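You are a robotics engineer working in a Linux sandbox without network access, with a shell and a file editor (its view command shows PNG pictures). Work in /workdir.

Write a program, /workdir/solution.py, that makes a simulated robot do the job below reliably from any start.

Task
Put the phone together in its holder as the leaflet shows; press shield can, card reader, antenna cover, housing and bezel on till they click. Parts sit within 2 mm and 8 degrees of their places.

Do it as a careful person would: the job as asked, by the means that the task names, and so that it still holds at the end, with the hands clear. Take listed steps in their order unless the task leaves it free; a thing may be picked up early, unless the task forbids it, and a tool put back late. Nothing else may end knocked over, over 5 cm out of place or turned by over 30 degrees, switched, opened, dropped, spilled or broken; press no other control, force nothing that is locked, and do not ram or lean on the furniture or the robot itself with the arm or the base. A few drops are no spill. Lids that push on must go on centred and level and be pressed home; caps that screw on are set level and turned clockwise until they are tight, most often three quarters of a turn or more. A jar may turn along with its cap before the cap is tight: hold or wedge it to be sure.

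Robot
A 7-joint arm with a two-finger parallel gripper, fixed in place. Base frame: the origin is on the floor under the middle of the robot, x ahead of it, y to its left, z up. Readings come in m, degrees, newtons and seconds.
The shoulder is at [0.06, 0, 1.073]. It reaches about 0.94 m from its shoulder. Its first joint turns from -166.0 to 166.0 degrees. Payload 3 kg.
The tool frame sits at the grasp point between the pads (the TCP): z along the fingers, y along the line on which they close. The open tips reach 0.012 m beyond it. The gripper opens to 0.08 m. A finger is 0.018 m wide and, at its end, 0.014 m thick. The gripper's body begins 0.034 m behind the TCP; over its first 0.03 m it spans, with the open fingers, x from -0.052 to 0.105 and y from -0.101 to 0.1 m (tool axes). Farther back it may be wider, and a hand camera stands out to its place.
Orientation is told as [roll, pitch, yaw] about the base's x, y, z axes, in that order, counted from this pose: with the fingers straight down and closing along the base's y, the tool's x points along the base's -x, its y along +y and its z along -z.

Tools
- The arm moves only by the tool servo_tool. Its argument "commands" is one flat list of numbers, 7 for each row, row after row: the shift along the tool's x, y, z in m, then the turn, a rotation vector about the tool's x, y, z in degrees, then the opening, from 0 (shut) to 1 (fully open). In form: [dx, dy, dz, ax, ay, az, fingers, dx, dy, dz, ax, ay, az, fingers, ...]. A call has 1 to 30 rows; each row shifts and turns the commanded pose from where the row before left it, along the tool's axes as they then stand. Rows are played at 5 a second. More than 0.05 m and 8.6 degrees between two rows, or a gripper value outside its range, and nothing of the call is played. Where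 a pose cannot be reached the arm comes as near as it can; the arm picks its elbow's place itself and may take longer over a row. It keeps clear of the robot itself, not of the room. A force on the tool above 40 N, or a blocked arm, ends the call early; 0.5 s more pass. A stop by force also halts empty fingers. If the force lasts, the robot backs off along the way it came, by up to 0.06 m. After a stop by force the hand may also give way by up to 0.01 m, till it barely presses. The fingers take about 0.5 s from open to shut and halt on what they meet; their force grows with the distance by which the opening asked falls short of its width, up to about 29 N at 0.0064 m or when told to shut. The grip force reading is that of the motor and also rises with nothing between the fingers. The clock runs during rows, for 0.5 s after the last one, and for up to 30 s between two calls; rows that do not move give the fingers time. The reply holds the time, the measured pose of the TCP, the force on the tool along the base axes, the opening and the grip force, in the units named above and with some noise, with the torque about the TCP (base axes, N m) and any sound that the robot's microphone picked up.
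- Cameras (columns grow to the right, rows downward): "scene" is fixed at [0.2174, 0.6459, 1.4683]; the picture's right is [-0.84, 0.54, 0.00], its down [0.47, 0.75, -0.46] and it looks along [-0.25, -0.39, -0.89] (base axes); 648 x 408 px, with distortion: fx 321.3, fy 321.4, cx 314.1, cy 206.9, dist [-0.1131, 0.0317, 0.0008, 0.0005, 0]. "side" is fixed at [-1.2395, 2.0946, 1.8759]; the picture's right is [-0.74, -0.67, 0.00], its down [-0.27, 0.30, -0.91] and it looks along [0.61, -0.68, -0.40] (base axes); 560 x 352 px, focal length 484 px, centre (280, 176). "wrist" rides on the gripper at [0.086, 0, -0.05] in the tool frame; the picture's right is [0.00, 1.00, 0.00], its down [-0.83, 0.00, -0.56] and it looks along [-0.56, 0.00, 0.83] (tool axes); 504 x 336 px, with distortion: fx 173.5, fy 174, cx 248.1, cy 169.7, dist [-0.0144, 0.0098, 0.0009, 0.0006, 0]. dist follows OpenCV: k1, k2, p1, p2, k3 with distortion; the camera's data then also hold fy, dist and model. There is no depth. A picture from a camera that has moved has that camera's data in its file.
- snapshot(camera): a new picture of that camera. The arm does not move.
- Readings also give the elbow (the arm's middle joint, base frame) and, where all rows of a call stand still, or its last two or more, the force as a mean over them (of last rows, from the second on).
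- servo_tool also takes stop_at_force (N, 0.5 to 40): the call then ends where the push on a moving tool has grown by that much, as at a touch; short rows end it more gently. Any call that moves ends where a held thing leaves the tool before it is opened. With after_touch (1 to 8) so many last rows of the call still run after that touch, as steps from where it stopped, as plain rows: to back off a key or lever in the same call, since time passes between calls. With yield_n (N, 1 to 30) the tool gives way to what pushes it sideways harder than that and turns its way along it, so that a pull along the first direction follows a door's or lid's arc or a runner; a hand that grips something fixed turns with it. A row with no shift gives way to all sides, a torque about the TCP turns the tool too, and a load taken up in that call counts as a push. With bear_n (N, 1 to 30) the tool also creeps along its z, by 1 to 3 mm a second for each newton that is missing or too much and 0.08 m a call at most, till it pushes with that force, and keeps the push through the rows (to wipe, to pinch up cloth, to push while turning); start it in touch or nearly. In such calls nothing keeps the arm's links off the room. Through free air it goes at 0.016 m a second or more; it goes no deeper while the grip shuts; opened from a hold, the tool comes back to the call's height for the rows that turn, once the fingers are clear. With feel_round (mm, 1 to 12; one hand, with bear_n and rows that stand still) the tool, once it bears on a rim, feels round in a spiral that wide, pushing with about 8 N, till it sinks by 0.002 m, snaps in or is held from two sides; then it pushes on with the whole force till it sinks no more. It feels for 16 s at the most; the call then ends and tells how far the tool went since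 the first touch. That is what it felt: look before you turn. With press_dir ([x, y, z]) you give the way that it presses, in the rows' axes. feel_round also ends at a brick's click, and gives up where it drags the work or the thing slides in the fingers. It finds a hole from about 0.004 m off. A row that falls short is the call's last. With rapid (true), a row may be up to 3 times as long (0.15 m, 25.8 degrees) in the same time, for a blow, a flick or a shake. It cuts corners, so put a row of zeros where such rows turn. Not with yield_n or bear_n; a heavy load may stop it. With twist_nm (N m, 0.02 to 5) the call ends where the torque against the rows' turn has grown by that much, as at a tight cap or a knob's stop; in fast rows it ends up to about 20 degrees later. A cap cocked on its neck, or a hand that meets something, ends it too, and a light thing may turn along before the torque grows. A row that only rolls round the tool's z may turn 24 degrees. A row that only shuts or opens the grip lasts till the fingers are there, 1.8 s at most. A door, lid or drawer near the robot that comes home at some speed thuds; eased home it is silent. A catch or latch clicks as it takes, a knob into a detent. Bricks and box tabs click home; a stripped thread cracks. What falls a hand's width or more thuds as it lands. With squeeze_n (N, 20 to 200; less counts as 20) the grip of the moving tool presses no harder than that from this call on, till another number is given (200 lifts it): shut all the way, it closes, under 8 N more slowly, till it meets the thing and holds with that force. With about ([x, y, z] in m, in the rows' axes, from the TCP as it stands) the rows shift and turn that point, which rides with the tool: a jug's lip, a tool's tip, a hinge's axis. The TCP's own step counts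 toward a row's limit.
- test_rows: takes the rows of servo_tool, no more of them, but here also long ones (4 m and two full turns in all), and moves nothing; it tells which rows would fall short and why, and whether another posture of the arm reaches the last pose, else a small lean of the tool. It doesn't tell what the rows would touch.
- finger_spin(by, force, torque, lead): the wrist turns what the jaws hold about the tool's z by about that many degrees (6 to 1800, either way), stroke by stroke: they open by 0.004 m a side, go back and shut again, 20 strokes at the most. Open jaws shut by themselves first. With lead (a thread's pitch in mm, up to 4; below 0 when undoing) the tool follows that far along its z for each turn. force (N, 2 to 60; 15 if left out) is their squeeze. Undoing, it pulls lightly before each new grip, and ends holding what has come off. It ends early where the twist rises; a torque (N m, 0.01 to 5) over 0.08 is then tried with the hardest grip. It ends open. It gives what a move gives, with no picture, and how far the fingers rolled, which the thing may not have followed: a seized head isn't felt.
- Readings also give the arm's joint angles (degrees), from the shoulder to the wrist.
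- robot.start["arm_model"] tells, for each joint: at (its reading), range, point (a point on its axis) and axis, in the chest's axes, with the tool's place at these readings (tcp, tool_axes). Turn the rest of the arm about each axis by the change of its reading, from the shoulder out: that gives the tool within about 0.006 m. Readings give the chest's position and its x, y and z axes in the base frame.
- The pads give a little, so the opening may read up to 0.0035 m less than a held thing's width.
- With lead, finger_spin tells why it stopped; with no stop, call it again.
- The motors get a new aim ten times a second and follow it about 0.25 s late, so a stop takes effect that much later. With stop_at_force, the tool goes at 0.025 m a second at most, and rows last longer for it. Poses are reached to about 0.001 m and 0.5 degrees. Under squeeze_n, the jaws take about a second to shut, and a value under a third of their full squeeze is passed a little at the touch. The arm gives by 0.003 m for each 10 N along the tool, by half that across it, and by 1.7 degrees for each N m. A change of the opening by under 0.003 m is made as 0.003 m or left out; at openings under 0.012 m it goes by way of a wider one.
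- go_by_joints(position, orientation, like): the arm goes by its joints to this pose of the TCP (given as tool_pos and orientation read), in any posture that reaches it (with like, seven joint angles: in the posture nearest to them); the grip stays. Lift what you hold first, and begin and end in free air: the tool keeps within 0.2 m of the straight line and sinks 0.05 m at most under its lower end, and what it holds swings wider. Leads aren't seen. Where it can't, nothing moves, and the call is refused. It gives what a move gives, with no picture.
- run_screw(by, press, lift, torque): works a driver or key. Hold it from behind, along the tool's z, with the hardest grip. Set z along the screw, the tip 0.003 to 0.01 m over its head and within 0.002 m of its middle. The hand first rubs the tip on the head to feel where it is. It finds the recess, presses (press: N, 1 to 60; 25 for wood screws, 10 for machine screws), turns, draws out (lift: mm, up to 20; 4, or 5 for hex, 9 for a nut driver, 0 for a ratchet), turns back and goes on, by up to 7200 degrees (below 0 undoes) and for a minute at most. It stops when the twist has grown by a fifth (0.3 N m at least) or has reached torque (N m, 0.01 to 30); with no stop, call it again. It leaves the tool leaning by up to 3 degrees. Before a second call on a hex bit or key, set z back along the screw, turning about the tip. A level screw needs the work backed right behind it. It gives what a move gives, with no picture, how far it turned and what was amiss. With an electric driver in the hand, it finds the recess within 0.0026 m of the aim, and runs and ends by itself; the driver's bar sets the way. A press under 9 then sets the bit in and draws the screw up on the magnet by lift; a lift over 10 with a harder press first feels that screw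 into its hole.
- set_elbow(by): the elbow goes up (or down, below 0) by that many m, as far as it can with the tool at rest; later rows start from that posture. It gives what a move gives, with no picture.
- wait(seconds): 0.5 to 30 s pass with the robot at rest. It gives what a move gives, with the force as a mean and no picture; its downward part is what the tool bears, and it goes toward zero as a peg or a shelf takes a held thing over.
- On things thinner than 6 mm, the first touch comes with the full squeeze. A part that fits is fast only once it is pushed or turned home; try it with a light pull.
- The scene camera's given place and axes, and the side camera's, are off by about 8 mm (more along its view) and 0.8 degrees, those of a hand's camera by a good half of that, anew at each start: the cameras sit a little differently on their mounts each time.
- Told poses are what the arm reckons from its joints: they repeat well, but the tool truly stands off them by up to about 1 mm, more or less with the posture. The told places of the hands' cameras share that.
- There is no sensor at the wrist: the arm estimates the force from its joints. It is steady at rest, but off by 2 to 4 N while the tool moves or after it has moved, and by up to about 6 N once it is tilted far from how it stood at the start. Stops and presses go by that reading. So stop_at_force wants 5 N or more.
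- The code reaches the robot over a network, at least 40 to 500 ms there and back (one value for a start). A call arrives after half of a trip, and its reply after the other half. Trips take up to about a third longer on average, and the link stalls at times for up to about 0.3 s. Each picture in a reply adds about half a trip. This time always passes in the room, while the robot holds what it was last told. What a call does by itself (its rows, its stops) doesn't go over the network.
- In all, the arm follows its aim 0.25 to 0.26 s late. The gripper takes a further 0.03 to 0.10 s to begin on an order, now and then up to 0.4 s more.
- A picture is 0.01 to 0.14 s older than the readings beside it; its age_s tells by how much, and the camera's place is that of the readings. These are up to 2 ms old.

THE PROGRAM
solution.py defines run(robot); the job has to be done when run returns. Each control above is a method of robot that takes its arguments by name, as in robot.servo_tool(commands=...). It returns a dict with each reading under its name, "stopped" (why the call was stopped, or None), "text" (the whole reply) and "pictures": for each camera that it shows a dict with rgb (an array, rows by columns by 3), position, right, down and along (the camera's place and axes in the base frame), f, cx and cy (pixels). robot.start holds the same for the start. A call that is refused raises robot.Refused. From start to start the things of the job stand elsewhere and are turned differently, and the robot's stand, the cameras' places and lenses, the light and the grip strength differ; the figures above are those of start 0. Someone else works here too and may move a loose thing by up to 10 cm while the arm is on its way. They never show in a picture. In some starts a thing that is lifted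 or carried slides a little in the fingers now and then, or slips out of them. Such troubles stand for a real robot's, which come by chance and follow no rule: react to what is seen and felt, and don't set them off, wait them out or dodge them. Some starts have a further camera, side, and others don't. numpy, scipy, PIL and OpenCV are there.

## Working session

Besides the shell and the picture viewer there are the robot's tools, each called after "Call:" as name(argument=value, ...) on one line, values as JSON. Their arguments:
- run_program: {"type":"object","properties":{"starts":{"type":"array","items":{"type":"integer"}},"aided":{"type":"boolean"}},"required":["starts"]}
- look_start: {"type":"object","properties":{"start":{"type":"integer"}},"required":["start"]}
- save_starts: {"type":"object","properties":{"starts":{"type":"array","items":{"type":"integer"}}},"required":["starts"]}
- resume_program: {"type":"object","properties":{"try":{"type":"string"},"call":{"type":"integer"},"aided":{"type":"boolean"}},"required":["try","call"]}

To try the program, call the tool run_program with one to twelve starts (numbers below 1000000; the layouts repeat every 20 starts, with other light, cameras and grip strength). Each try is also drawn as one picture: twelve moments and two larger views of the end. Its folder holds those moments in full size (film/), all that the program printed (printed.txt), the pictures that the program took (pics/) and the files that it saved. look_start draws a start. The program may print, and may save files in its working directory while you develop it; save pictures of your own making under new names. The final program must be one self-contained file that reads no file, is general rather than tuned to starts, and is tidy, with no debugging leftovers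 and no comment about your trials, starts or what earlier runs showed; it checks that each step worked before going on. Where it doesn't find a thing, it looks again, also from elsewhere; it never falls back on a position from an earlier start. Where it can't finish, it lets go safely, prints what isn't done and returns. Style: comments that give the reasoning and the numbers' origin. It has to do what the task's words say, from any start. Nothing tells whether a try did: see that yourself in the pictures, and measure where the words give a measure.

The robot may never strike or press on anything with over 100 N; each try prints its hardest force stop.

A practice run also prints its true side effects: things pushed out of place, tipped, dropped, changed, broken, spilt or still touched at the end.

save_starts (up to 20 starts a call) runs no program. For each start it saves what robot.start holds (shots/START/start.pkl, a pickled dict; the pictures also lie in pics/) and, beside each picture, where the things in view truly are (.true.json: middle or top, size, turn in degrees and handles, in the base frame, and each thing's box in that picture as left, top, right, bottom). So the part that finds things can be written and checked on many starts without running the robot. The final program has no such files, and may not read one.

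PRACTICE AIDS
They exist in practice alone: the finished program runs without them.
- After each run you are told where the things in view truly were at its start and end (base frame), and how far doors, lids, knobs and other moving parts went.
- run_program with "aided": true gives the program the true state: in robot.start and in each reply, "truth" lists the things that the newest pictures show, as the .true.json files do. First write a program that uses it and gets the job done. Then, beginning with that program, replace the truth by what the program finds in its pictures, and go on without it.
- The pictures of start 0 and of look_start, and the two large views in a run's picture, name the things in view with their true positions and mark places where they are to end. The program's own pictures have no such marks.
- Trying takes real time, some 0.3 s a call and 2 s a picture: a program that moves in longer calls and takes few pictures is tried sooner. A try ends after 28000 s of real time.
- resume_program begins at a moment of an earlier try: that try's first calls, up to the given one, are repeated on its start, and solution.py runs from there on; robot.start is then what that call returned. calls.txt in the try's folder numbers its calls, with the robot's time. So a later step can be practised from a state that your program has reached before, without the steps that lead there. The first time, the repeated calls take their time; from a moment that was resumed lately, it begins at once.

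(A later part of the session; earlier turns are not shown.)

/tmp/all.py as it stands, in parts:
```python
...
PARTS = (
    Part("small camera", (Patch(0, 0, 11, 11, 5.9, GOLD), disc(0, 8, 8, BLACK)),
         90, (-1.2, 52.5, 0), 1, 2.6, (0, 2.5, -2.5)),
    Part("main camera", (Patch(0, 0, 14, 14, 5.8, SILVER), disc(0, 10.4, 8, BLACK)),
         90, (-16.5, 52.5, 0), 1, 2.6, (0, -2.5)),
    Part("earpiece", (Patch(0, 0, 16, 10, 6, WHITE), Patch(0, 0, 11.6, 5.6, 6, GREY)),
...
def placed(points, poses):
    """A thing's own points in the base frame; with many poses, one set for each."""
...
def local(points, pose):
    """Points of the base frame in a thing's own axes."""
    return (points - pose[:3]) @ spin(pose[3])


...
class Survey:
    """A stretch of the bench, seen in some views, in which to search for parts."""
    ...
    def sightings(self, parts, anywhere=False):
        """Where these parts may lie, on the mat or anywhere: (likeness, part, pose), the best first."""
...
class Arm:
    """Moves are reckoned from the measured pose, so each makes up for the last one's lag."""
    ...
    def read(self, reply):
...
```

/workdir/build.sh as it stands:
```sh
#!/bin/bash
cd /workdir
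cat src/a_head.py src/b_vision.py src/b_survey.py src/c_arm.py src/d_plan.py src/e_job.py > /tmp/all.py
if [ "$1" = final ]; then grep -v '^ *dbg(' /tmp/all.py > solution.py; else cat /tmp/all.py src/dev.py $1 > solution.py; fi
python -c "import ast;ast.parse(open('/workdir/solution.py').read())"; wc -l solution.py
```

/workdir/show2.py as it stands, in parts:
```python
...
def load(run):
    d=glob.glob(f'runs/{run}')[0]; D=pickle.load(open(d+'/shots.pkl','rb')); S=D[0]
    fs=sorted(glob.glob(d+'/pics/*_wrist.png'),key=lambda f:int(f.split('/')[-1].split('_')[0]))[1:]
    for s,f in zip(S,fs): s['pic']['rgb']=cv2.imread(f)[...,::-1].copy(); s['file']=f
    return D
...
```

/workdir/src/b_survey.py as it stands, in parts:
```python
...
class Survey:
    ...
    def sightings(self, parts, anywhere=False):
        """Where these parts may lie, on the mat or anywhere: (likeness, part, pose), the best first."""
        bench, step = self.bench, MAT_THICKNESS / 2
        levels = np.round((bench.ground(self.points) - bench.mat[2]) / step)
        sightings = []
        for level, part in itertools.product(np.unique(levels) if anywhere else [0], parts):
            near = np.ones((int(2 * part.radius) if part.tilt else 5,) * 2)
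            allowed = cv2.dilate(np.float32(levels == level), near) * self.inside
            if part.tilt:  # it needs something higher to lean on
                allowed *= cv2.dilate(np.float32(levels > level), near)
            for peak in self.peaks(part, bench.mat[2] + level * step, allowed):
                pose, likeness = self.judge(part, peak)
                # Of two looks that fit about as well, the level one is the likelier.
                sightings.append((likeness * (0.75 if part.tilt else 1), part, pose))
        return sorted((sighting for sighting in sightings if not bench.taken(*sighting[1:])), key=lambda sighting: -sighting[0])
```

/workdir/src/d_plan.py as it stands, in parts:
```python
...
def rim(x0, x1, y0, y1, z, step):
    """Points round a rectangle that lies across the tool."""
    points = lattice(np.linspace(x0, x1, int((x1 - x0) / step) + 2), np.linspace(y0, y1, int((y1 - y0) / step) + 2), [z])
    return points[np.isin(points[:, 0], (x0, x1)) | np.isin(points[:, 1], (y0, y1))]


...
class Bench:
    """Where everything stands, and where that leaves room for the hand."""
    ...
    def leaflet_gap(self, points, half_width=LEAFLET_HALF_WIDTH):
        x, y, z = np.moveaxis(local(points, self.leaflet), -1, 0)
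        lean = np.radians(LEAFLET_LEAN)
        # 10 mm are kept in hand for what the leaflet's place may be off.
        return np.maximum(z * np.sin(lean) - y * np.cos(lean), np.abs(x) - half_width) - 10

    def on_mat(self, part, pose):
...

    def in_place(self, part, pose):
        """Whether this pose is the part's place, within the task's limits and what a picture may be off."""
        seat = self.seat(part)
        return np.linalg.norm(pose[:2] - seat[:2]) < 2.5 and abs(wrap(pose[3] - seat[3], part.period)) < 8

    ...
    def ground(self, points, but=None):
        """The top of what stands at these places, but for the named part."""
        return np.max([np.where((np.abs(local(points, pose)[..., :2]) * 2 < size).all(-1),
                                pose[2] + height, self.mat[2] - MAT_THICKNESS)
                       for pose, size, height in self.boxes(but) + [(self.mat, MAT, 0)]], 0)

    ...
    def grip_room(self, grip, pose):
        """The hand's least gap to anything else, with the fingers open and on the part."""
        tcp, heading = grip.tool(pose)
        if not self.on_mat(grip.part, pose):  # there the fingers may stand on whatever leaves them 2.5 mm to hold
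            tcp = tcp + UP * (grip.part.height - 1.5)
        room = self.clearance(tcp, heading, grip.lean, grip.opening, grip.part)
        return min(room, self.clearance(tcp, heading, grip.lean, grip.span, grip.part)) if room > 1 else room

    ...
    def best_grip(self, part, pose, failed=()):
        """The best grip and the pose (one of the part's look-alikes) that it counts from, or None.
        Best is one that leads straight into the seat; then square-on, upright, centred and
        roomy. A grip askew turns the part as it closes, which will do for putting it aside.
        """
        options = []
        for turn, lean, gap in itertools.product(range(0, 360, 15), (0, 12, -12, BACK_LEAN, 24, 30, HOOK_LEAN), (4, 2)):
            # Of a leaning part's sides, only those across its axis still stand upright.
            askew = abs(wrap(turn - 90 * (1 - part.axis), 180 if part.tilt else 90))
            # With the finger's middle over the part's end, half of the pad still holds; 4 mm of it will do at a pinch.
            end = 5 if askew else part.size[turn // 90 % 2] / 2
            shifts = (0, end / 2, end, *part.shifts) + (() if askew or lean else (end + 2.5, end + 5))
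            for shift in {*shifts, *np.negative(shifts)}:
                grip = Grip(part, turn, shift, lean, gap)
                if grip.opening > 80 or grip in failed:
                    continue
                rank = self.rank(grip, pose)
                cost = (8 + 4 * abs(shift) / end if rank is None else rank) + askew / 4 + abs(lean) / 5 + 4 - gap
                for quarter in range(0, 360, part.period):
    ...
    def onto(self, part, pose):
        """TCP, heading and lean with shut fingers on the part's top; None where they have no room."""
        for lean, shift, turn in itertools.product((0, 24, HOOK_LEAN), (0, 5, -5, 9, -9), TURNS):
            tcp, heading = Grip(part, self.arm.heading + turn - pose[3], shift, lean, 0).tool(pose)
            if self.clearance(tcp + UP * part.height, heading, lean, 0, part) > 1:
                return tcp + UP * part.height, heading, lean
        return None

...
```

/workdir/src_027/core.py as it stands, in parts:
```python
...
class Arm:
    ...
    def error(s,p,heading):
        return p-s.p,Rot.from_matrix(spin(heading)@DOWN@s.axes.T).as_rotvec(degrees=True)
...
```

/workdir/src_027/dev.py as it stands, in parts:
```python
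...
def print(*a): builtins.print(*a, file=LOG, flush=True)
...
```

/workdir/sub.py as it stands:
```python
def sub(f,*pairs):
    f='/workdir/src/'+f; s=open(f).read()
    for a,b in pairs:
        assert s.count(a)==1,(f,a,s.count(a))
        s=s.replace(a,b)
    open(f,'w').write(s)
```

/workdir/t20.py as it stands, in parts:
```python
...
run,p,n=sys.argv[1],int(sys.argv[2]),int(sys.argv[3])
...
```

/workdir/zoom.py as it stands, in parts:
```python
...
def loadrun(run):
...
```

View /workdir/v/a.png

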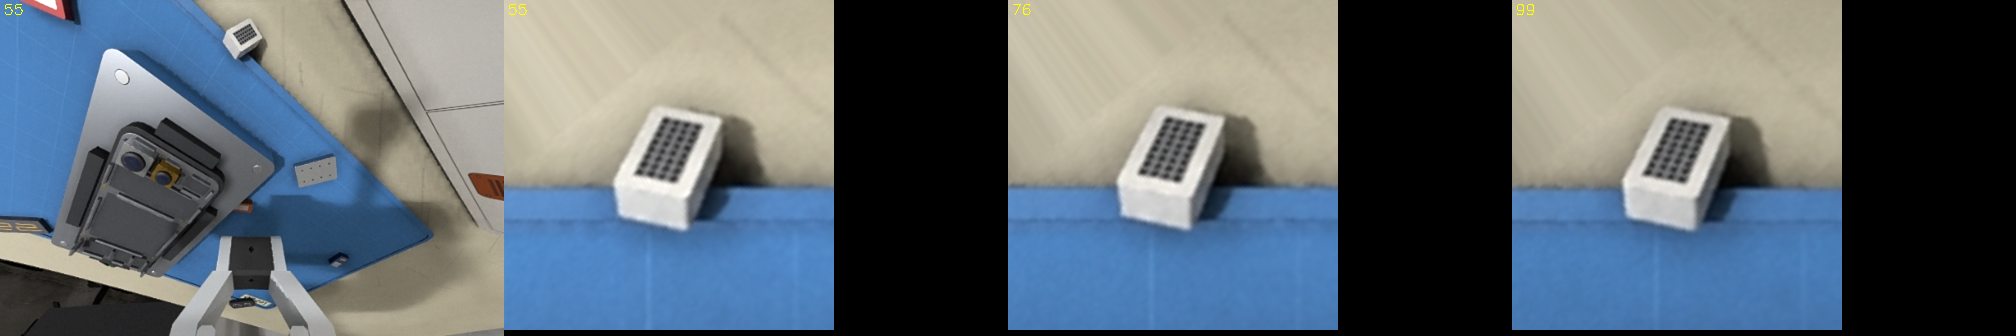

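```bash
cd /workdir; cat t20.py | head -30; cat > t24.py <<'E'
import sys; sys.argv=['x']
exec(open('zoom.py').read().split("if __name__")[0])
for f in ('b_survey','c_arm','d_plan','e_job'): exec(open(f'src/{f}.py').read())
def dbg(*a): pass
np.set_printoptions(suppress=True,precision=1,linewidth=200)
import pickle,time
class R: start=pickle.load(open('shots/9/start.pkl','rb'))
for run,idx in (('030_start229',(55,76,99,129,236)),('030_start209',(50,67,131,167))):
    S,V,fr,leaf=loadrun(run); A=Arm(R); B=Bench(A,fr.copy()); B.leaflet=leaf; p=PARTS[2]
    for i in idx:
        q=np.r_[placed((-7,124,-7),fr),0]
        s=Survey([V[i-1]],B,q,(12,12),p.radius+2,markings=1).sightings([l for l in p.looks if l.seat],True)
        print(run,i,S[i-1]['truth']['earpiece']['tilt'])
        for like,look,pose in s[:3]:
            g=B.best_grip(look,pose)
            print('   %.2f'%like,look.tilt,look.axis,local(pose[:3],fr),round(pose[3]-fr[3]),g and (g[0].turn,g[0].shift,g[0].lean,g[0].gap,round(B.grip_room(*g),1)), B.onto(look,pose) is not None)
E
OMP_NUM_THREADS=1 timeout 500 python t24.py
```

```text
from t17 import *
run,p,n=sys.argv[1],int(sys.argv[2]),int(sys.argv[3])
S,V,fr,leaf=loadrun(run); B=Bench(None,fr); B.leaflet=leaf; B.fitted=list(PARTS[:n]); T=S[p-1]['truth']; part=PARTS[n]
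t=np.array(T[part.name]['centre'])*1000; print(T[part.name]['yaw']-fr[3],local(leaf[:3],fr),leaf[3]-fr[3],B.leaflet_gap(t))
U=Survey(V[p-14:p],B,t,(12,12),20)
for l,look,q in U.sightings(part.looks,True)[:6]: print('  ',bool(look.seat),look.tilt,look.axis,look.size,local(q[:3],fr),round(q[3]-fr[3]),round(l,2))
print([(p-13+i,round(float(v.sharpness(t)*U.visible(v,t[None])[0]),2)) for i,v in enumerate(U.views)])
030_start229 55 45
   1.43 0 1 [ -7.7 123.6  -7. ] 65 None False
   1.28 0 1 [ -7.3 123.3   0. ] 68 None False
   1.25 0 1 [ -6.9 125.5  -7. ] 64 None False
030_start229 76 45
   1.39 0 1 [ -7.8 123.6  -7. ] 66 None False
   1.23 0 1 [ -7.4 123.3   0. ] 68 None False
   1.21 0 1 [ -7.2 125.   -7. ] 65 None False
030_start229 99 44
   1.38 0 1 [ -7.7 123.5  -7. ] 66 None False
   1.24 0 1 [ -7.3 123.2   0. ] 69 None True
   1.20 0 1 [ -6.7 125.6  -7. ] 64 None False
030_start229 129 43
   1.40 0 1 [ -7.9 124.2  -7. ] 66 None False
   1.40 0 1 [ -8.3 123.3  -7. ] 69 None False
   1.29 0 1 [ -7.7 123.3   0. ] 69 (195, np.float64(-5.0), 0, 4, np.float64(1.8)) False
030_start229 236 37
   1.52 30 1 [ -7.2 124.8  -7. ] 76 (15, np.float64(-5.0), 0, 4, np.float64(2.2)) False
   1.50 0 1 [ -7.2 124.2   0. ] 76 None False
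   1.48 0 1 [ -6.7 127.1  -7. ] 76 None False
030_start209 50 47
   1.36 0 1 [ -8. 123.  -7.] 64 None False
   1.24 0 1 [ -7.5 123.4   0. ] 67 None True
   1.02 30 1 [ -6.2 125.9  -7. ] 241 (210, np.float64(-5.0), 0, 4, np.float64(4.0)) False
030_start209 67 47
   1.39 0 1 [ -8.7 123.1  -7. ] 63 None False
   1.23 0 1 [ -8.1 123.2   0. ] 66 None True
   1.14 50 1 [ -8.2 123.   -7. ] 68 (15, np.float64(-3.0), 0, 4, np.float64(3.4)) True
030_start209 131 40
   1.57 0 1 [ -7.4 124.   -7. ] 69 None False
   1.43 0 1 [ -6.8 123.8   0. ] 72 (15, np.float64(-2.5), 0, 4, np.float64(4.7)) True
   1.31 30 1 [ -6.9 124.3  -7. ] 71 (15, 0, 0, 4, np.float64(3.0)) True
030_start209 167 40
   1.17 0 1 [ -8.4 124.8  -7. ] 67 None False
   1.15 0 1 [ -7.  124.4   0. ] 71 (15, np.float64(-5.0), 0, 4, np.float64(4.1)) True
   1.02 50 1 [ -7.6 122.8  -7. ] 82 (0, np.float64(-3.720217103424624), 0, 4, np.float64(3.2)) True
```

```bash
cd /workdir; grep -h " cal " runs/02[4-9]_*/log.txt runs/030_*/log.txt | sed 's/.*leaf//' | sed 's/array//; s/np.float64//; s/[](),[]/ /g' | awk '{print $3, $4}' | python -c "
import sys,numpy as np
a=np.loadtxt(sys.stdin); print(len(a),a.mean(0),a.std(0),a.min(0),a.max(0))"; grep -n "leaflet_gap" src/*.py
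```

```text
53 [1.26037736 0.88113208] [2.25190398 0.86679993] [-2.7 -1. ] [6.7 2.5]
src/b_survey.py:66:        self.inside &= bench.leaflet_gap(self.points + UP * bench.mat[2]) > -3  # not behind its foot
src/d_plan.py:59:    def leaflet_gap(self, points, half_width=LEAFLET_HALF_WIDTH):
src/d_plan.py:116:        gaps = [self.leaflet_gap(points)]
src/d_plan.py:135:        while self.leaflet_gap(tcp + UP * 34 + rearward * 114, np.inf) < 5:
```

```bash
cd /workdir; python - <<'E'
from sub import sub
sub('d_plan.py',('''        # 10 mm are kept in hand for what the leaflet's place may be off.
        return np.maximum(z * np.sin(lean) - y * np.cos(lean), np.abs(x) - half_width) - 10
''','''        return np.maximum(z * np.sin(lean) - y * np.cos(lean), np.abs(x) - half_width)
'''),('''        gaps = [self.leaflet_gap(points)]
''','''        # The leaflet's place may be 10 mm off, so only a quarter of the last 13 mm before it counts.
        gaps = [np.maximum(self.leaflet_gap(points) - 10, self.leaflet_gap(points) / 4)]
'''),('np.inf) < 5:','np.inf) < 15:'),
('end = 5 if askew else','end = 5 if askew > 15 else'),
('''    def in_place(self, part, pose):''','''    def cuts_in(self, part, pose):
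        """Whether the part, lying level there, would cut into something; 2 mm at its rim may be error."""
        width, length = np.maximum(part.size / 2 - 2, 0.5)
        return self.ground(placed(rim(-width, width, -length, length, 0, 4), pose), part.name).max() > pose[2] + 3.5

    def in_place(self, part, pose):'''))
sub('b_survey.py',('> -3  # not behind its foot','> 7  # not behind its foot'),
('''                # Of two looks that fit about as well, the level one is the likelier.
                sightings.append((likeness * (0.75 if part.tilt else 1), part, pose))
''','''                # Of two looks that fit about as well, the level one is the likelier, if there is room for it.
                sightings.append((likeness * (0.75 if part.tilt else 0.6 if bench.cuts_in(part, pose) else 1), part, pose))
'''))
E
OMP_NUM_THREADS=1 timeout 500 python t24.py
```

```text
030_start229 55 45
   1.28 0 1 [ -7.3 123.3   0. ] 68 (15, np.float64(-8.0), 0, 4, np.float64(2.9)) True
   1.20 50 1 [ -7.7 122.2  -7. ] 432 (15, 0, 0, 4, np.float64(6.1)) True
   1.19 50 1 [ -5.8 126.8  -7. ] 240 (210, 0, -12, 4, np.float64(3.1)) True
030_start229 76 45
   1.23 0 1 [ -7.4 123.3   0. ] 68 (15, np.float64(-8.0), 0, 4, np.float64(3.0)) True
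   1.15 50 1 [ -6.  127.3  -7. ] 245 (195, np.float64(-3.0), -12, 4, np.float64(3.1)) True
   1.13 30 1 [ -7.9 122.9  -7. ] 68 (15, np.float64(-4.214101615137754), 0, 4, np.float64(3.0)) True
030_start229 99 44
   1.24 0 1 [ -7.3 123.2   0. ] 69 (15, np.float64(-8.0), 0, 4, np.float64(3.3)) True
   1.19 50 1 [ -7.1 123.5  -7. ] 433 (15, 0, 0, 4, np.float64(5.8)) True
   1.16 50 1 [ -5.8 126.7  -7. ] 241 (210, 0, -12, 4, np.float64(3.1)) True
030_start229 129 43
   1.29 0 1 [ -7.7 123.3   0. ] 69 (15, np.float64(-8.0), 0, 4, np.float64(4.4)) True
   1.21 50 1 [ -8.2 122.3  -7. ] 74 (15, 0, 0, 4, np.float64(5.1)) True
   1.16 30 1 [ -8.2 122.8  -7. ] 70 (15, np.float64(-3.0), 0, 4, np.float64(3.4)) True
030_start229 236 37
   1.52 30 1 [ -7.2 124.8  -7. ] 76 (15, np.float64(-4.214101615137754), 0, 4, np.float64(2.9)) True
   1.50 0 1 [ -7.2 124.2   0. ] 76 (15, np.float64(-8.0), 0, 4, np.float64(3.2)) True
   1.48 0 1 [ -6.7 127.1  -7. ] 76 None False
030_start209 50 47
   1.24 0 1 [ -7.5 123.4   0. ] 67 (15, np.float64(-8.0), 0, 4, np.float64(3.0)) True
   1.02 30 1 [ -6.2 125.9  -7. ] 241 (210, 0, 0, 4, np.float64(2.4)) True
   1.02 50 1 [ -8.1 122.   -7. ] 427 (15, np.float64(-3.720217103424624), 0, 4, np.float64(3.4)) True
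030_start209 67 47
   1.23 0 1 [ -8.1 123.2   0. ] 66 (15, np.float64(-8.0), 0, 4, np.float64(2.8)) True
   1.14 50 1 [ -8.2 123.   -7. ] 68 (15, np.float64(-3.0), 0, 4, np.float64(3.4)) True
   1.05 30 1 [ -8.7 122.3  -7. ] 66 (15, np.float64(-8.428203230275509), 0, 4, np.float64(4.3)) True
030_start209 131 40
   1.43 0 1 [ -6.8 123.8   0. ] 72 (15, 0, 0, 4, np.float64(3.1)) True
   1.31 30 1 [ -6.9 124.3  -7. ] 71 (15, 0, 0, 4, np.float64(3.3)) True
   1.31 30 1 [ -6.9 124.3  -7. ] 431 (15, 0, 0, 4, np.float64(3.4)) True
030_start209 167 40
   1.15 0 1 [ -7.  124.4   0. ] 71 (195, np.float64(-4.0), 0, 4, np.float64(3.3)) True
   1.02 50 1 [ -7.6 122.8  -7. ] 82 (0, np.float64(-3.720217103424624), 0, 4, np.float64(3.3)) True
   1.00 30 1 [ -7.5 124.7  -7. ] 75 (15, np.float64(-3.0), 0, 4, np.float64(3.7)) True
```

```bash
cd /workdir; python - <<'E'
from sub import sub
sub('d_plan.py',('''    def cuts_in(self, part, pose):
        """Whether the part, lying level there, would cut into something; 2 mm at its rim may be error."""
        width, length = np.maximum(part.size / 2 - 2, 0.5)
        return self.ground(placed(rim(-width, width, -length, length, 0, 4), pose), part.name).max() > pose[2] + 3.5
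''','''    def bears(self, part, pose):
        """Whether the part could lie level there: its middle borne, its rim (less 2 mm of doubt) cutting into nothing."""
        width, length = np.maximum(part.size / 2 - 2, 0.5)
        ground = self.ground(placed([(0, 0, 0), *rim(-width, width, -length, length, 0, 4)], pose), part.name)
        return np.abs([ground[0] - pose[2], ground.max() - pose[2]]).max() < 4
'''))
sub('b_survey.py',('''if there is room for it.
                sightings.append((likeness * (0.75 if part.tilt else 0.6 if bench.cuts_in(part, pose) else 1), part, pose))''','''if it can be.
                sightings.append((likeness * (0.75 if part.tilt else 1 if bench.bears(part, pose) else 0.6), part, pose))'''))
E
OMP_NUM_THREADS=1 timeout 500 python t24.py | grep -A1 start; cat t23.py; cat chaos.py
```

```text
030_start229 55 45
   1.20 50 1 [ -7.7 122.2  -7. ] 432 (15, 0, 0, 4, np.float64(6.1)) True
--
030_start229 76 45
   1.15 50 1 [ -6.  127.3  -7. ] 245 (195, np.float64(-3.0), -12, 4, np.float64(3.1)) True
--
030_start229 99 44
   1.19 50 1 [ -7.1 123.5  -7. ] 433 (15, 0, 0, 4, np.float64(5.8)) True
--
030_start229 129 43
   1.21 50 1 [ -8.2 122.3  -7. ] 74 (15, 0, 0, 4, np.float64(5.1)) True
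--
030_start229 236 37
   1.52 30 1 [ -7.2 124.8  -7. ] 76 (15, np.float64(-4.214101615137754), 0, 4, np.float64(2.9)) True
--
030_start209 50 47
   1.02 30 1 [ -6.2 125.9  -7. ] 241 (210, 0, 0, 4, np.float64(2.4)) True
--
030_start209 67 47
   1.14 50 1 [ -8.2 123.   -7. ] 68 (15, np.float64(-3.0), 0, 4, np.float64(3.4)) True
--
030_start209 131 40
   1.31 30 1 [ -6.9 124.3  -7. ] 71 (15, 0, 0, 4, np.float64(3.3)) True
--
030_start209 167 40
   1.02 50 1 [ -7.6 122.8  -7. ] 82 (0, np.float64(-3.720217103424624), 0, 4, np.float64(3.3)) True
from t17 import *
for run in ['026_start205','026_start206','026_start209','026_start218','024_start116','026_start212','026_start219','024_start114'][int(sys.argv[1])::2]:
    S,V,fr,leaf=loadrun(run); B=Bench(None,fr); B.leaflet=leaf; T=S[23]['truth']; L={}; t0=time.time()
    U=Survey(V[10:24],B,fr,(310,170),10)
    for _ in range(2):
        for l,p,q in U.sightings([p for p in PARTS if p.name not in B.loose]):
            if l>.5 and p.name not in B.loose and not B.taken(p,q): B.loose[p.name]=p,q; L[p.name]=l
    print(run,round(time.time()-t0),len(L),np.sort(list(L.values()))[:3].round(2).tolist(),[n for n,(p,q) in B.loose.items() if np.hypot(*(np.array(T[n]['centre'][:2])*1000-q[:2]))>2.5 or abs(wrap(T[n]['yaw']-q[3],p.period))>8],flush=True)


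# ---- development only: lets go of parts on the way, to practise the recoveries
STATE['cap'] = 2600; CH = {'done': set(), 'kind': None, 'p': 0.42}
_insert = Job.insert
def insert(self):
    rng = CH.setdefault('rng', np.random.default_rng(int(abs(self.bench.frame.sum()) * 1e4)))
    name = self.held.part.name
    if name not in CH['done']:
        CH['done'].add(name)
        if rng.random() < CH['p']: CH.update(kind=rng.choice(['lift', 'main', 'down'], p=[.08, .8, .12]), job=self, name=name)
    try: return _insert(self)
    finally: CH['kind'] = None
Job.insert = insert
def chaos(call, k):
    if not CH['kind']: return call(**k)
    rows = np.reshape(k['commands'], (-1, 7)); total = rows[:, :3].sum(0) * 1000; J = CH['job']
    flat = np.hypot(*rows[:, :2].T).sum() * 1000
    kind = 'main' if flat > 25 else 'lift' if total[2] < -15 else 'down' if total[2] > 10 else None
    if kind != CH['kind']: return call(**k)
    CH['kind'] = None
    at = int((len(rows) - 1) * CH['rng'].random() ** 0.7)
    rows = np.r_[rows, np.zeros((3, 7))][:at + 3]; rows[at:, 6] = min(1, (J.arm.width + 10) / 80)
    r = call(commands=[float(x) for x in rows.ravel()])
    print('%4d %3d p%d chaos' % (STATE['clock'], STATE['calls'] - 1, len(SHOTS)), CH['name'].upper(), kind)
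    return dict(r, stopped='the held thing left the tool')
STATE['chaos'] = chaos
```

```bash
cd /workdir; sed -i "s/STATE\['cap'\] = 2600/STATE['cap'] = 3200/" chaos.py; ./build.sh chaos.py
```

```text
1595 solution.py
```

Call:
run_program(starts=[209,249,230,231,232,233,234,235,236,237,238,239], aided=true)

```text
start 209: the program ran to its end; ended at 2017 s after 876 calls; force stops 0; side effects: none; picture: runs/032_start209/film.png
truly, at the start (base frame, m): main camera middle [0.395, 0.665, 0.751], turned 86.0 degrees; small camera middle [0.46, 0.569, 0.751], turned 61.0 degrees; earpiece middle [0.368, 0.703, 0.749], turned -165.0 degrees; loudspeaker middle [0.388, 0.433, 0.75], turned -135.0 degrees; charging port middle [0.447, 0.505, 0.749], turned -34.0 degrees; haptic motor middle [0.354, 0.597, 0.75], turned 74.0 degrees; main board middle [0.199, 0.544, 0.75], turned -72.0 degrees; pouch battery middle [0.234, 0.779, 0.751], turned -119.0 degrees; shield can middle [0.41, 0.624, 0.749], turned -167.0 degrees; card reader middle [0.289, 0.729, 0.749], turned 154.0 degrees; antenna cover middle [0.151, 0.593, 0.749], turned -12.0 degrees; back housing middle [0.127, 0.706, 0.754], turned -47.0 degrees; camera bezel middle [0.33, 0.403, 0.75], turned 12.0 degrees; phone frame middle [0.286, 0.612, 0.774], turned -45.0 degrees; work tray middle [0.286, 0.612, 0.756], turned -45.0 degrees
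truly, at the end (base frame, m): pouch battery middle [0.28, 0.606, 0.778], turned -45.0 degrees; back housing middle [0.287, 0.612, 0.779], turned -45.0 degrees; camera bezel middle [0.317, 0.656, 0.787], turned -45.0 degrees; phone frame middle [0.287, 0.612, 0.774], turned -45.0 degrees; work tray middle [0.287, 0.612, 0.756], turned -45.0 degrees; phone leaflet middle [0.502, 0.759, 0.873], turned -48.0 degrees
END 3165 s real 2016.0 s sim 877 calls

start 249: the program ran to its end; ended at 2343 s after 1127 calls; force stops 0; side effects: none; picture: runs/032_start249/film.png
truly, at the start (base frame, m): main camera middle [0.395, 0.665, 0.751], turned 86.0 degrees; small camera middle [0.46, 0.569, 0.751], turned 61.0 degrees; earpiece middle [0.368, 0.703, 0.749], turned -165.0 degrees; loudspeaker middle [0.388, 0.433, 0.75], turned -135.0 degrees; charging port middle [0.447, 0.505, 0.749], turned -34.0 degrees; haptic motor middle [0.354, 0.597, 0.75], turned 74.0 degrees; main board middle [0.199, 0.544, 0.75], turned -72.0 degrees; pouch battery middle [0.234, 0.779, 0.751], turned -119.0 degrees; shield can middle [0.41, 0.624, 0.749], turned -168.0 degrees; card reader middle [0.289, 0.729, 0.749], turned 153.0 degrees; antenna cover middle [0.151, 0.593, 0.749], turned -12.0 degrees; back housing middle [0.127, 0.706, 0.754], turned -47.0 degrees; camera bezel middle [0.33, 0.403, 0.75], turned 12.0 degrees; phone frame middle [0.286, 0.612, 0.774], turned -45.0 degrees; work tray middle [0.286, 0.612, 0.756], turned -45.0 degrees
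truly, at the end (base frame, m): main camera middle [0.312, 0.661, 0.778], turned 45.0 degrees; small camera middle [0.323, 0.65, 0.778], turned -46.0 degrees; earpiece middle [0.175, 0.637, 0.755], turned -123.0 degrees; loudspeaker middle [0.388, 0.434, 0.75], turned -135.0 degrees; charging port middle [0.447, 0.505, 0.749], turned -34.0 degrees; haptic motor middle [0.354, 0.597, 0.75], turned 74.0 degrees; main board middle [0.199, 0.544, 0.75], turned -72.0 degrees; pouch battery middle [0.234, 0.779, 0.751], turned -119.0 degrees; shield can middle [0.41, 0.624, 0.749], turned -168.0 degrees; card reader middle [0.289, 0.729, 0.749], turned 153.0 degrees; antenna cover middle [0.151, 0.593, 0.749], turned -12.0 degrees; back housing middle [0.127, 0.707, 0.754], turned -47.0 degrees; camera bezel middle [0.33, 0.403, 0.75], turned 12.0 degrees; phone frame middle [0.286, 0.612, 0.774], turned -45.0 degrees; work tray middle [0.286, 0.612, 0.756], turned -45.0 degrees; phone leaflet middle [0.502, 0.759, 0.873], turned -48.0 degrees
END 3539 s real 2342.3 s sim 1128 calls

start 230: the program ran to its end; ended at 2032 s after 1008 calls; force stops 1, the hardest at 40 N; side effects: none; picture: runs/032_start230/film.png
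truly, at the start (base frame, m): main camera middle [0.47, 0.443, 0.751], turned 161.0 degrees; small camera middle [0.429, 0.414, 0.751], turned -145.0 degrees; earpiece middle [0.45, 0.349, 0.75], turned -142.0 degrees; loudspeaker middle [0.464, 0.298, 0.75], turned 63.0 degrees; charging port middle [0.327, 0.583, 0.749], turned 142.0 degrees; haptic motor middle [0.434, 0.479, 0.75], turned 179.0 degrees; main board middle [0.24, 0.496, 0.75], turned -45.0 degrees; pouch battery middle [0.293, 0.549, 0.751], turned -45.0 degrees; shield can middle [0.404, 0.371, 0.749], turned -9.0 degrees; card reader middle [0.493, 0.409, 0.749], turned -118.0 degrees; antenna cover middle [0.197, 0.436, 0.749], turned -78.0 degrees; back housing middle [0.191, 0.566, 0.754], turned -45.0 degrees; camera bezel middle [0.387, 0.301, 0.75], turned 56.0 degrees; phone frame middle [0.322, 0.435, 0.774], turned -45.0 degrees; work tray middle [0.322, 0.435, 0.756], turned -45.0 degrees
truly, at the end (base frame, m): main board middle [0.345, 0.458, 0.777], turned -45.0 degrees; pouch battery middle [0.316, 0.429, 0.778], turned -45.0 degrees; antenna cover middle [0.288, 0.401, 0.782], turned -45.0 degrees; back housing middle [0.322, 0.435, 0.779], turned -45.0 degrees; camera bezel middle [0.353, 0.479, 0.787], turned -45.0 degrees; phone frame middle [0.322, 0.435, 0.774], turned -45.0 degrees; work tray middle [0.322, 0.435, 0.756], turned -45.0 degrees; phone leaflet middle [0.5, 0.642, 0.873], turned -53.0 degrees
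END 3316 s real 2032.0 s sim 1009 calls

start 231: the program ran to its end; ended at 3205 s after 1213 calls; force stops 1, the hardest at 40 N; side effects: none; picture: runs/032_start231/film.png
truly, at the start (base frame, m): main camera middle [0.59, 0.455, 0.751], turned -111.0 degrees; small camera middle [0.672, 0.521, 0.751], turned -62.0 degrees; earpiece middle [0.527, 0.426, 0.75], turned -103.0 degrees; loudspeaker middle [0.569, 0.407, 0.75], turned -139.0 degrees; charging port middle [0.556, 0.466, 0.749], turned 128.0 degrees; haptic motor middle [0.677, 0.485, 0.75], turned 47.0 degrees; main board middle [0.303, 0.592, 0.75], turned 98.0 degrees; pouch battery middle [0.472, 0.643, 0.751], turned 132.0 degrees; shield can middle [0.522, 0.354, 0.749], turned 13.0 degrees; card reader middle [0.614, 0.578, 0.749], turned 89.0 degrees; antenna cover middle [0.427, 0.581, 0.749], turned 103.0 degrees; back housing middle [0.368, 0.672, 0.754], turned -45.0 degrees; camera bezel middle [0.65, 0.418, 0.75], turned -114.0 degrees
truly, at the end (base frame, m): main camera middle [0.523, 0.59, 0.778], turned -135.0 degrees; small camera middle [0.534, 0.58, 0.778], turned 45.0 degrees; earpiece middle [0.546, 0.568, 0.777], turned 135.0 degrees; loudspeaker middle [0.454, 0.517, 0.777], turned -45.0 degrees; charging port middle [0.467, 0.504, 0.776], turned -45.0 degrees; haptic motor middle [0.477, 0.495, 0.777], turned 135.0 degrees; main board middle [0.52, 0.564, 0.777], turned -45.0 degrees; pouch battery middle [0.579, 0.527, 0.762], turned 81.0 degrees; shield can middle [0.513, 0.571, 0.78], turned -45.0 degrees; card reader middle [0.531, 0.554, 0.78], turned 135.0 degrees; antenna cover middle [0.464, 0.507, 0.782], turned 136.0 degrees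; back housing middle [0.367, 0.672, 0.754], turned -45.0 degrees; camera bezel middle [0.65, 0.419, 0.75], turned -114.0 degrees; phone frame middle [0.498, 0.542, 0.774], turned -45.0 degrees; work tray middle [0.498, 0.541, 0.756], turned -45.0 degrees; phone leaflet middle [0.774, 0.674, 0.873], turned -37.0 degrees
END 4950 s real 3204.0 s sim 1214 calls

start 232: the simulator could not run this start; take another

start 233: the program ran to its end; ended at 2305 s after 950 calls; force stops 1, the hardest at 40 N; side effects: none; picture: runs/032_start233/film.png
truly, at the start (base frame, m): main camera middle [0.637, 0.347, 0.751], turned 147.0 degrees; small camera middle [0.59, 0.601, 0.751], turned -58.0 degrees; earpiece middle [0.592, 0.315, 0.75], turned -83.0 degrees; loudspeaker middle [0.699, 0.431, 0.75], turned -61.0 degrees; charging port middle [0.59, 0.395, 0.749], turned -69.0 degrees; haptic motor middle [0.717, 0.362, 0.75], turned 40.0 degrees; main board middle [0.508, 0.525, 0.75], turned 96.0 degrees; pouch battery middle [0.54, 0.584, 0.751], turned -45.0 degrees; shield can middle [0.529, 0.365, 0.749], turned 171.0 degrees; card reader middle [0.623, 0.265, 0.749], turned -148.0 degrees; antenna cover middle [0.447, 0.491, 0.749], turned -45.0 degrees; back housing middle [0.438, 0.601, 0.754], turned -45.0 degrees; camera bezel middle [0.661, 0.291, 0.75], turned -45.0 degrees
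truly, at the end (base frame, m): back housing middle [0.57, 0.471, 0.779], turned -45.0 degrees; camera bezel middle [0.601, 0.514, 0.787], turned -45.0 degrees; phone frame middle [0.57, 0.471, 0.774], turned -45.0 degrees; work tray middle [0.569, 0.47, 0.756], turned -45.0 degrees; phone leaflet middle [0.764, 0.723, 0.873], turned -43.0 degrees
truly, parts that move: postal box front wall turns from 90 (shut) to 0 (open) degrees: -0 at the start, -0 to -0 on the way, -0 at the end; postal box inner wall turns from 90 (shut) to 0 (open) degrees: 0 at the start, 0 to 0 on the way, 0 at the end
END 3876 s real 2304.3 s sim 951 calls

start 234: the program ran to its end; ended at 2942 s after 1336 calls; force stops 1, the hardest at 40 N; side effects: none; picture: runs/032_start234/film.png
truly, at the start (base frame, m): main camera middle [0.382, 0.464, 0.751], turned 18.0 degrees; small camera middle [0.429, 0.619, 0.751], turned 57.0 degrees; earpiece middle [0.553, 0.513, 0.75], turned 60.0 degrees; loudspeaker middle [0.296, 0.46, 0.75], turned -115.0 degrees; charging port middle [0.379, 0.662, 0.749], turned 145.0 degrees; haptic motor middle [0.361, 0.374, 0.75], turned -4.0 degrees; main board middle [0.242, 0.648, 0.75], turned -69.0 degrees; pouch battery middle [0.293, 0.69, 0.751], turned -45.0 degrees; shield can middle [0.462, 0.518, 0.749], turned 133.0 degrees; card reader middle [0.492, 0.563, 0.749], turned -112.0 degrees; antenna cover middle [0.233, 0.508, 0.749], turned -77.0 degrees; back housing middle [0.191, 0.707, 0.754], turned -45.0 degrees; camera bezel middle [0.412, 0.424, 0.75], turned 79.0 degrees; phone frame middle [0.322, 0.576, 0.774], turned -45.0 degrees; work tray middle [0.322, 0.576, 0.756], turned -45.0 degrees
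truly, at the end (base frame, m): main board middle [0.344, 0.599, 0.777], turned -45.0 degrees; pouch battery middle [0.316, 0.571, 0.778], turned -45.0 degrees; antenna cover middle [0.288, 0.543, 0.782], turned -44.0 degrees; back housing middle [0.322, 0.577, 0.779], turned -45.0 degrees; camera bezel middle [0.353, 0.62, 0.787], turned -45.0 degrees; phone frame middle [0.322, 0.577, 0.774], turned -45.0 degrees; work tray middle [0.322, 0.577, 0.756], turned -45.0 degrees; phone leaflet middle [0.426, 0.823, 0.873], turned -48.0 degrees
END 4030 s real 2941.6 s sim 1337 calls

start 235: the program ran to its end; ended at 1495 s after 784 calls; force stops 0; side effects: none; picture: runs/032_start235/film.png
truly, at the start (base frame, m): main camera middle [0.049, 0.566, 0.751], turned -34.0 degrees; small camera middle [0.429, 0.489, 0.751], turned 48.0 degrees; earpiece middle [0.292, 0.299, 0.75], turned 118.0 degrees; loudspeaker middle [0.378, 0.508, 0.75], turned 108.0 degrees; charging port middle [0.366, 0.442, 0.749], turned -51.0 degrees; haptic motor middle [0.339, 0.559, 0.75], turned 148.0 degrees; main board middle [0.1, 0.497, 0.75], turned -51.0 degrees; pouch battery middle [0.222, 0.619, 0.751], turned -45.0 degrees; shield can middle [0.318, 0.403, 0.749], turned 47.0 degrees; card reader middle [0.303, 0.614, 0.749], turned 153.0 degrees; antenna cover middle [0.158, 0.54, 0.749], turned -168.0 degrees; back housing middle [0.12, 0.636, 0.754], turned -45.0 degrees; camera bezel middle [0.223, 0.37, 0.75], turned -53.0 degrees; phone frame middle [0.251, 0.506, 0.774], turned -45.0 degrees; work tray middle [0.251, 0.506, 0.756], turned -45.0 degrees
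truly, at the end (base frame, m): back housing middle [0.249, 0.508, 0.779], turned -45.0 degrees; camera bezel middle [0.28, 0.552, 0.787], turned -46.0 degrees; phone frame middle [0.249, 0.508, 0.774], turned -45.0 degrees; work tray middle [0.249, 0.508, 0.756], turned -45.0 degrees; phone leaflet middle [0.483, 0.71, 0.873], turned -53.0 degrees
END 2226 s real 1494.8 s sim 785 calls

start 236: the program ran to its end; ended at 2459 s after 1149 calls; force stops 0; side effects: none; picture: runs/032_start236/film.png
truly, at the start (base frame, m): main camera middle [0.334, 0.639, 0.751], turned -129.0 degrees; small camera middle [0.368, 0.321, 0.751], turned -87.0 degrees; earpiece middle [0.394, 0.291, 0.75], turned -41.0 degrees; loudspeaker middle [0.515, 0.327, 0.75], turned -89.0 degrees; charging port middle [0.547, 0.385, 0.749], turned 57.0 degrees; haptic motor middle [0.564, 0.31, 0.75], turned 11.0 degrees; main board middle [0.31, 0.496, 0.75], turned -45.0 degrees; pouch battery middle [0.363, 0.549, 0.751], turned -45.0 degrees; shield can middle [0.429, 0.241, 0.749], turned -135.0 degrees; card reader middle [0.388, 0.596, 0.749], turned 33.0 degrees; antenna cover middle [0.27, 0.455, 0.749], turned -45.0 degrees; back housing middle [0.262, 0.566, 0.754], turned -45.0 degrees; camera bezel middle [0.331, 0.344, 0.75], turned 136.0 degrees; phone frame middle [0.392, 0.435, 0.774], turned -45.0 degrees
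truly, at the end (base frame, m): back housing middle [0.393, 0.435, 0.779], turned -45.0 degrees; camera bezel middle [0.423, 0.479, 0.787], turned -44.0 degrees; phone frame middle [0.393, 0.435, 0.774], turned -45.0 degrees; work tray middle [0.393, 0.435, 0.756], turned -45.0 degrees; phone leaflet middle [0.639, 0.585, 0.873], turned -42.0 degrees
END 3703 s real 2458.3 s sim 1150 calls

start 237: the program ran to its end; ended at 3202 s after 1186 calls; force stops 0; side effects: none; picture: runs/032_start237/film.png
truly, at the start (base frame, m): main camera middle [0.355, 0.366, 0.751], turned 78.0 degrees; small camera middle [0.281, 0.378, 0.751], turned -154.0 degrees; earpiece middle [0.437, 0.296, 0.75], turned 79.0 degrees; loudspeaker middle [0.38, 0.31, 0.75], turned -135.0 degrees; charging port middle [0.453, 0.539, 0.749], turned -131.0 degrees; haptic motor middle [0.433, 0.376, 0.75], turned 179.0 degrees; main board middle [0.178, 0.492, 0.75], turned 124.0 degrees; pouch battery middle [0.328, 0.584, 0.751], turned -45.0 degrees; shield can middle [0.525, 0.445, 0.749], turned 25.0 degrees; card reader middle [0.455, 0.407, 0.749], turned 28.0 degrees; antenna cover middle [0.284, 0.486, 0.749], turned -150.0 degrees; back housing middle [0.226, 0.601, 0.754], turned -45.0 degrees; camera bezel middle [0.421, 0.573, 0.75], turned -45.0 degrees
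truly, at the end (base frame, m): main camera middle [0.383, 0.519, 0.778], turned 135.0 degrees; earpiece middle [0.406, 0.496, 0.777], turned -45.0 degrees; loudspeaker middle [0.38, 0.31, 0.75], turned -135.0 degrees; charging port middle [0.375, 0.463, 0.776], turned -46.0 degrees; haptic motor middle [0.433, 0.376, 0.75], turned 179.0 degrees; main board middle [0.178, 0.492, 0.75], turned 124.0 degrees; pouch battery middle [0.328, 0.584, 0.751], turned -45.0 degrees; shield can middle [0.525, 0.445, 0.749], turned 25.0 degrees; card reader middle [0.455, 0.406, 0.749], turned 28.0 degrees; antenna cover middle [0.284, 0.486, 0.749], turned -150.0 degrees; back housing middle [0.227, 0.601, 0.754], turned -45.0 degrees; camera bezel middle [0.421, 0.573, 0.75], turned -45.0 degrees; phone frame middle [0.358, 0.47, 0.774], turned -45.0 degrees; work tray middle [0.357, 0.47, 0.756], turned -45.0 degrees; phone leaflet middle [0.628, 0.603, 0.873], turned -33.0 degrees
END 4853 s real 3202.2 s sim 1187 calls

start 238: the program ran to its end; ended at 3231 s after 1199 calls; force stops 1, the hardest at 40 N; side effects: none; picture: runs/032_start238/film.png
truly, at the start (base frame, m): main camera middle [0.469, 0.494, 0.751], turned -61.0 degrees; small camera middle [0.279, 0.753, 0.751], turned -140.0 degrees; earpiece middle [0.363, 0.677, 0.75], turned -58.0 degrees; loudspeaker middle [0.521, 0.523, 0.75], turned 108.0 degrees; charging port middle [0.404, 0.642, 0.749], turned 32.0 degrees; haptic motor middle [0.339, 0.423, 0.75], turned 16.0 degrees; main board middle [0.26, 0.622, 0.75], turned 31.0 degrees; pouch battery middle [0.293, 0.69, 0.751], turned -45.0 degrees; shield can middle [0.263, 0.486, 0.749], turned 96.0 degrees;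 card reader middle [0.399, 0.376, 0.749], turned 124.0 degrees; antenna cover middle [0.17, 0.578, 0.749], turned -112.0 degrees; back housing middle [0.182, 0.679, 0.754], turned -44.0 degrees; camera bezel middle [0.459, 0.532, 0.75], turned -134.0 degrees
truly, at the end (base frame, m): main camera middle [0.348, 0.625, 0.778], turned 135.0 degrees; small camera middle [0.359, 0.614, 0.778], turned -45.0 degrees; earpiece middle [0.37, 0.602, 0.777], turned 135.0 degrees; loudspeaker middle [0.521, 0.522, 0.75], turned 108.0 degrees; charging port middle [0.341, 0.569, 0.776], turned -45.0 degrees; haptic motor middle [0.34, 0.423, 0.75], turned 16.0 degrees; main board middle [0.26, 0.622, 0.75], turned 31.0 degrees; pouch battery middle [0.293, 0.69, 0.751], turned -45.0 degrees; shield can middle [0.263, 0.486, 0.749], turned 96.0 degrees; card reader middle [0.399, 0.376, 0.749], turned 124.0 degrees; antenna cover middle [0.17, 0.578, 0.749], turned -112.0 degrees; back housing middle [0.183, 0.679, 0.754], turned -44.0 degrees; camera bezel middle [0.459, 0.532, 0.75], turned -133.0 degrees; phone frame middle [0.322, 0.576, 0.774], turned -45.0 degrees; work tray middle [0.322, 0.576, 0.756], turned -45.0 degrees; phone leaflet middle [0.578, 0.736, 0.873], turned -54.0 degrees
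END 5029 s real 3200.3 s sim 1200 calls

start 239: the program ran to its end; ended at 1187 s after 567 calls; force stops 0; side effects: none; picture: runs/032_start239/film.png
truly, at the start (base frame, m): main camera middle [0.245, 0.643, 0.751], turned -33.0 degrees; small camera middle [0.457, 0.444, 0.751], turned -168.0 degrees; earpiece middle [0.354, 0.242, 0.75], turned 13.0 degrees; loudspeaker middle [0.433, 0.373, 0.75], turned -73.0 degrees; charging port middle [0.332, 0.271, 0.749], turned -117.0 degrees; main board middle [0.247, 0.469, 0.75], turned 166.0 degrees; pouch battery middle [0.301, 0.559, 0.751], turned -24.0 degrees; shield can middle [0.425, 0.48, 0.749], turned 71.0 degrees; card reader middle [0.468, 0.339, 0.749], turned -137.0 degrees; antenna cover middle [0.188, 0.41, 0.749], turned 2.0 degrees; back housing middle [0.191, 0.566, 0.754], turned -45.0 degrees; camera bezel middle [0.488, 0.397, 0.75], turned -164.0 degrees; phone frame middle [0.322, 0.435, 0.774], turned -45.0 degrees; work tray middle [0.322, 0.435, 0.756], turned -45.0 degrees
truly, at the end (base frame, m): main camera middle [0.245, 0.643, 0.751], turned -33.0 degrees; small camera middle [0.273, 0.383, 0.776], turned -135.0 degrees; loudspeaker middle [0.433, 0.373, 0.75], turned -73.0 degrees; charging port middle [0.332, 0.271, 0.749], turned -117.0 degrees; haptic motor middle [0.388, 0.418, 0.75], turned 93.0 degrees; main board middle [0.247, 0.469, 0.75], turned 166.0 degrees; pouch battery middle [0.301, 0.559, 0.751], turned -24.0 degrees; shield can middle [0.425, 0.48, 0.749], turned 71.0 degrees; card reader middle [0.468, 0.339, 0.749], turned -137.0 degrees; antenna cover middle [0.188, 0.41, 0.749], turned 2.0 degrees; back housing middle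 [0.191, 0.566, 0.754], turned -45.0 degrees; camera bezel middle [0.488, 0.397, 0.75], turned -164.0 degrees; phone frame middle [0.322, 0.435, 0.774], turned -45.0 degrees; work tray middle [0.322, 0.435, 0.756], turned -45.0 degrees; phone leaflet middle [0.531, 0.625, 0.873], turned -48.0 degrees
truly, parts that move: postal box front wall turns from 90 (shut) to 0 (open) degrees: -0 at the start, -0 to -0 on the way, -0 at the end
END 1209 s real 1186.2 s sim 568 calls
```

```bash
cd /workdir; grep "FINAL\|^Stopped\|Error" runs/032_*/log.txt | grep -v "raise" | cut -c1-170; for s in 209 249 230 231 233 234 235 236 237 238 239; do echo "== $s: $(grep -h ' chaos \|left the tool.\]\|STOP.*left' runs/032_start$s/log.txt | awk '{printf "%s:%s_%s ", $1,$5,$6}')"; done; cat ep.sh
```

```text
runs/032_start209/log.txt:FINAL 13 []
runs/032_start230/log.txt:FINAL 13 []
runs/032_start231/log.txt:RuntimeError: dev time cap
runs/032_start231/log.txt:FINAL 10 [('small camera', '[-2.2  0.1  0.1] -0 t0'), ('earpiece', '[-2.   0.   0.1] -0 t0'), ('main board', '[-2.  -0.2  0.1] -0 t0')]
runs/032_start233/log.txt:FINAL 13 [('small camera', '[-0.3 -0.6 -2.3] -0 t0'), ('main camera', '[-0.5 -0.6 -2.3] -0 t0'), ('earpiece', '[-0.1 -0.6 -2.3] -0 t0'), ('charg
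runs/032_start234/log.txt:FINAL 13 []
runs/032_start235/log.txt:FINAL 13 []
runs/032_start236/log.txt:FINAL 13 []
runs/032_start237/log.txt:RuntimeError: dev time cap
runs/032_start237/log.txt:FINAL 3 []
runs/032_start238/log.txt:RuntimeError: dev time cap
runs/032_start238/log.txt:FINAL 3 []
runs/032_start239/log.txt:Stopped: the small camera would not go in. Not fitted: small camera, main camera, earpiece, charging port, loudspeaker, haptic motor, antenna co
runs/032_start239/log.txt:FINAL 0 []
runs/032_start249/log.txt:Stopped: the earpiece would not go in. Not fitted: earpiece, charging port, loudspeaker, haptic motor, antenna cover, main board, shield can, ca
runs/032_start249/log.txt:FINAL 2 []
== 209: 183:SMALL_CAMERA 748:LOUDSPEAKER_main 976:HAPTIC_MOTOR 1468:SHIELD_CAN 
== 249: 271:MAIN_CAMERA 681:EARPIECE_main 
== 230: 148:SMALL_CAMERA 358:MAIN_CAMERA 596:EARPIECE_main 911:CHARGING_PORT 1331:SHIELD_CAN 1538:POUCH_BATTERY 1849:BACK_HOUSING 
== 231: 225:SMALL_CAMERA 584:LOUDSPEAKER_main 840:ANTENNA_COVER 1434:CARD_READER 2074:POUCH_BATTERY 
== 233: 470:HAPTIC_MOTOR 678:ANTENNA_COVER 1075:SHIELD_CAN 1555:POUCH_BATTERY 1913:BACK_HOUSING 
== 234: 270:MAIN_CAMERA 1315:CHARGING_PORT 1663:ANTENNA_COVER 2061:SHIELD_CAN 2355:CARD_READER 2792:CAMERA_BEZEL 
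== 235: 198:MAIN_CAMERA 566:HAPTIC_MOTOR 944:SHIELD_CAN 
== 236: 164:SMALL_CAMERA 408:MAIN_CAMERA 613:EARPIECE_main 1054:LOUDSPEAKER_main 1603:SHIELD_CAN 1937:CARD_READER 
== 237: 198:MAIN_CAMERA 565:CHARGING_PORT 
== 238: 201:MAIN_CAMERA 401:EARPIECE_down 569:CHARGING_PORT 
== 239: 170:SMALL_CAMERA 
#!/bin/bash
# ep.sh RUN FROM TO : compact log between two sim times
awk -v a=$2 -v b=$3 '{ if ($1 ~ /^[0-9]+$/) t=$1+0; if (t>=a && t<=b) print }' runs/$1/log.txt | grep -v " hover \|STOP \[\]\|held thing left the tool\|trouble w" | sed -E 's/np.float64//g; s/ +/ /g; s/\[ /[/g; s/\. / /g; s/\.\]/]/g; s/^ ?([0-9]+) [0-9]+ /\1 /; s/small camera/sc/g; s/main camera/mc/g; s/(charging|haptic|antenna|pouch|back|camera|main|card) ([a-z]+)/\2/g; s/survey missing/srv/; s/true at/true/; s/(grip w [^[]*).*/\1/; s/(floor [^ ]*).*/\1/; s/(put .*high [^ ]*).*/\1/' | cut -c1-125
```

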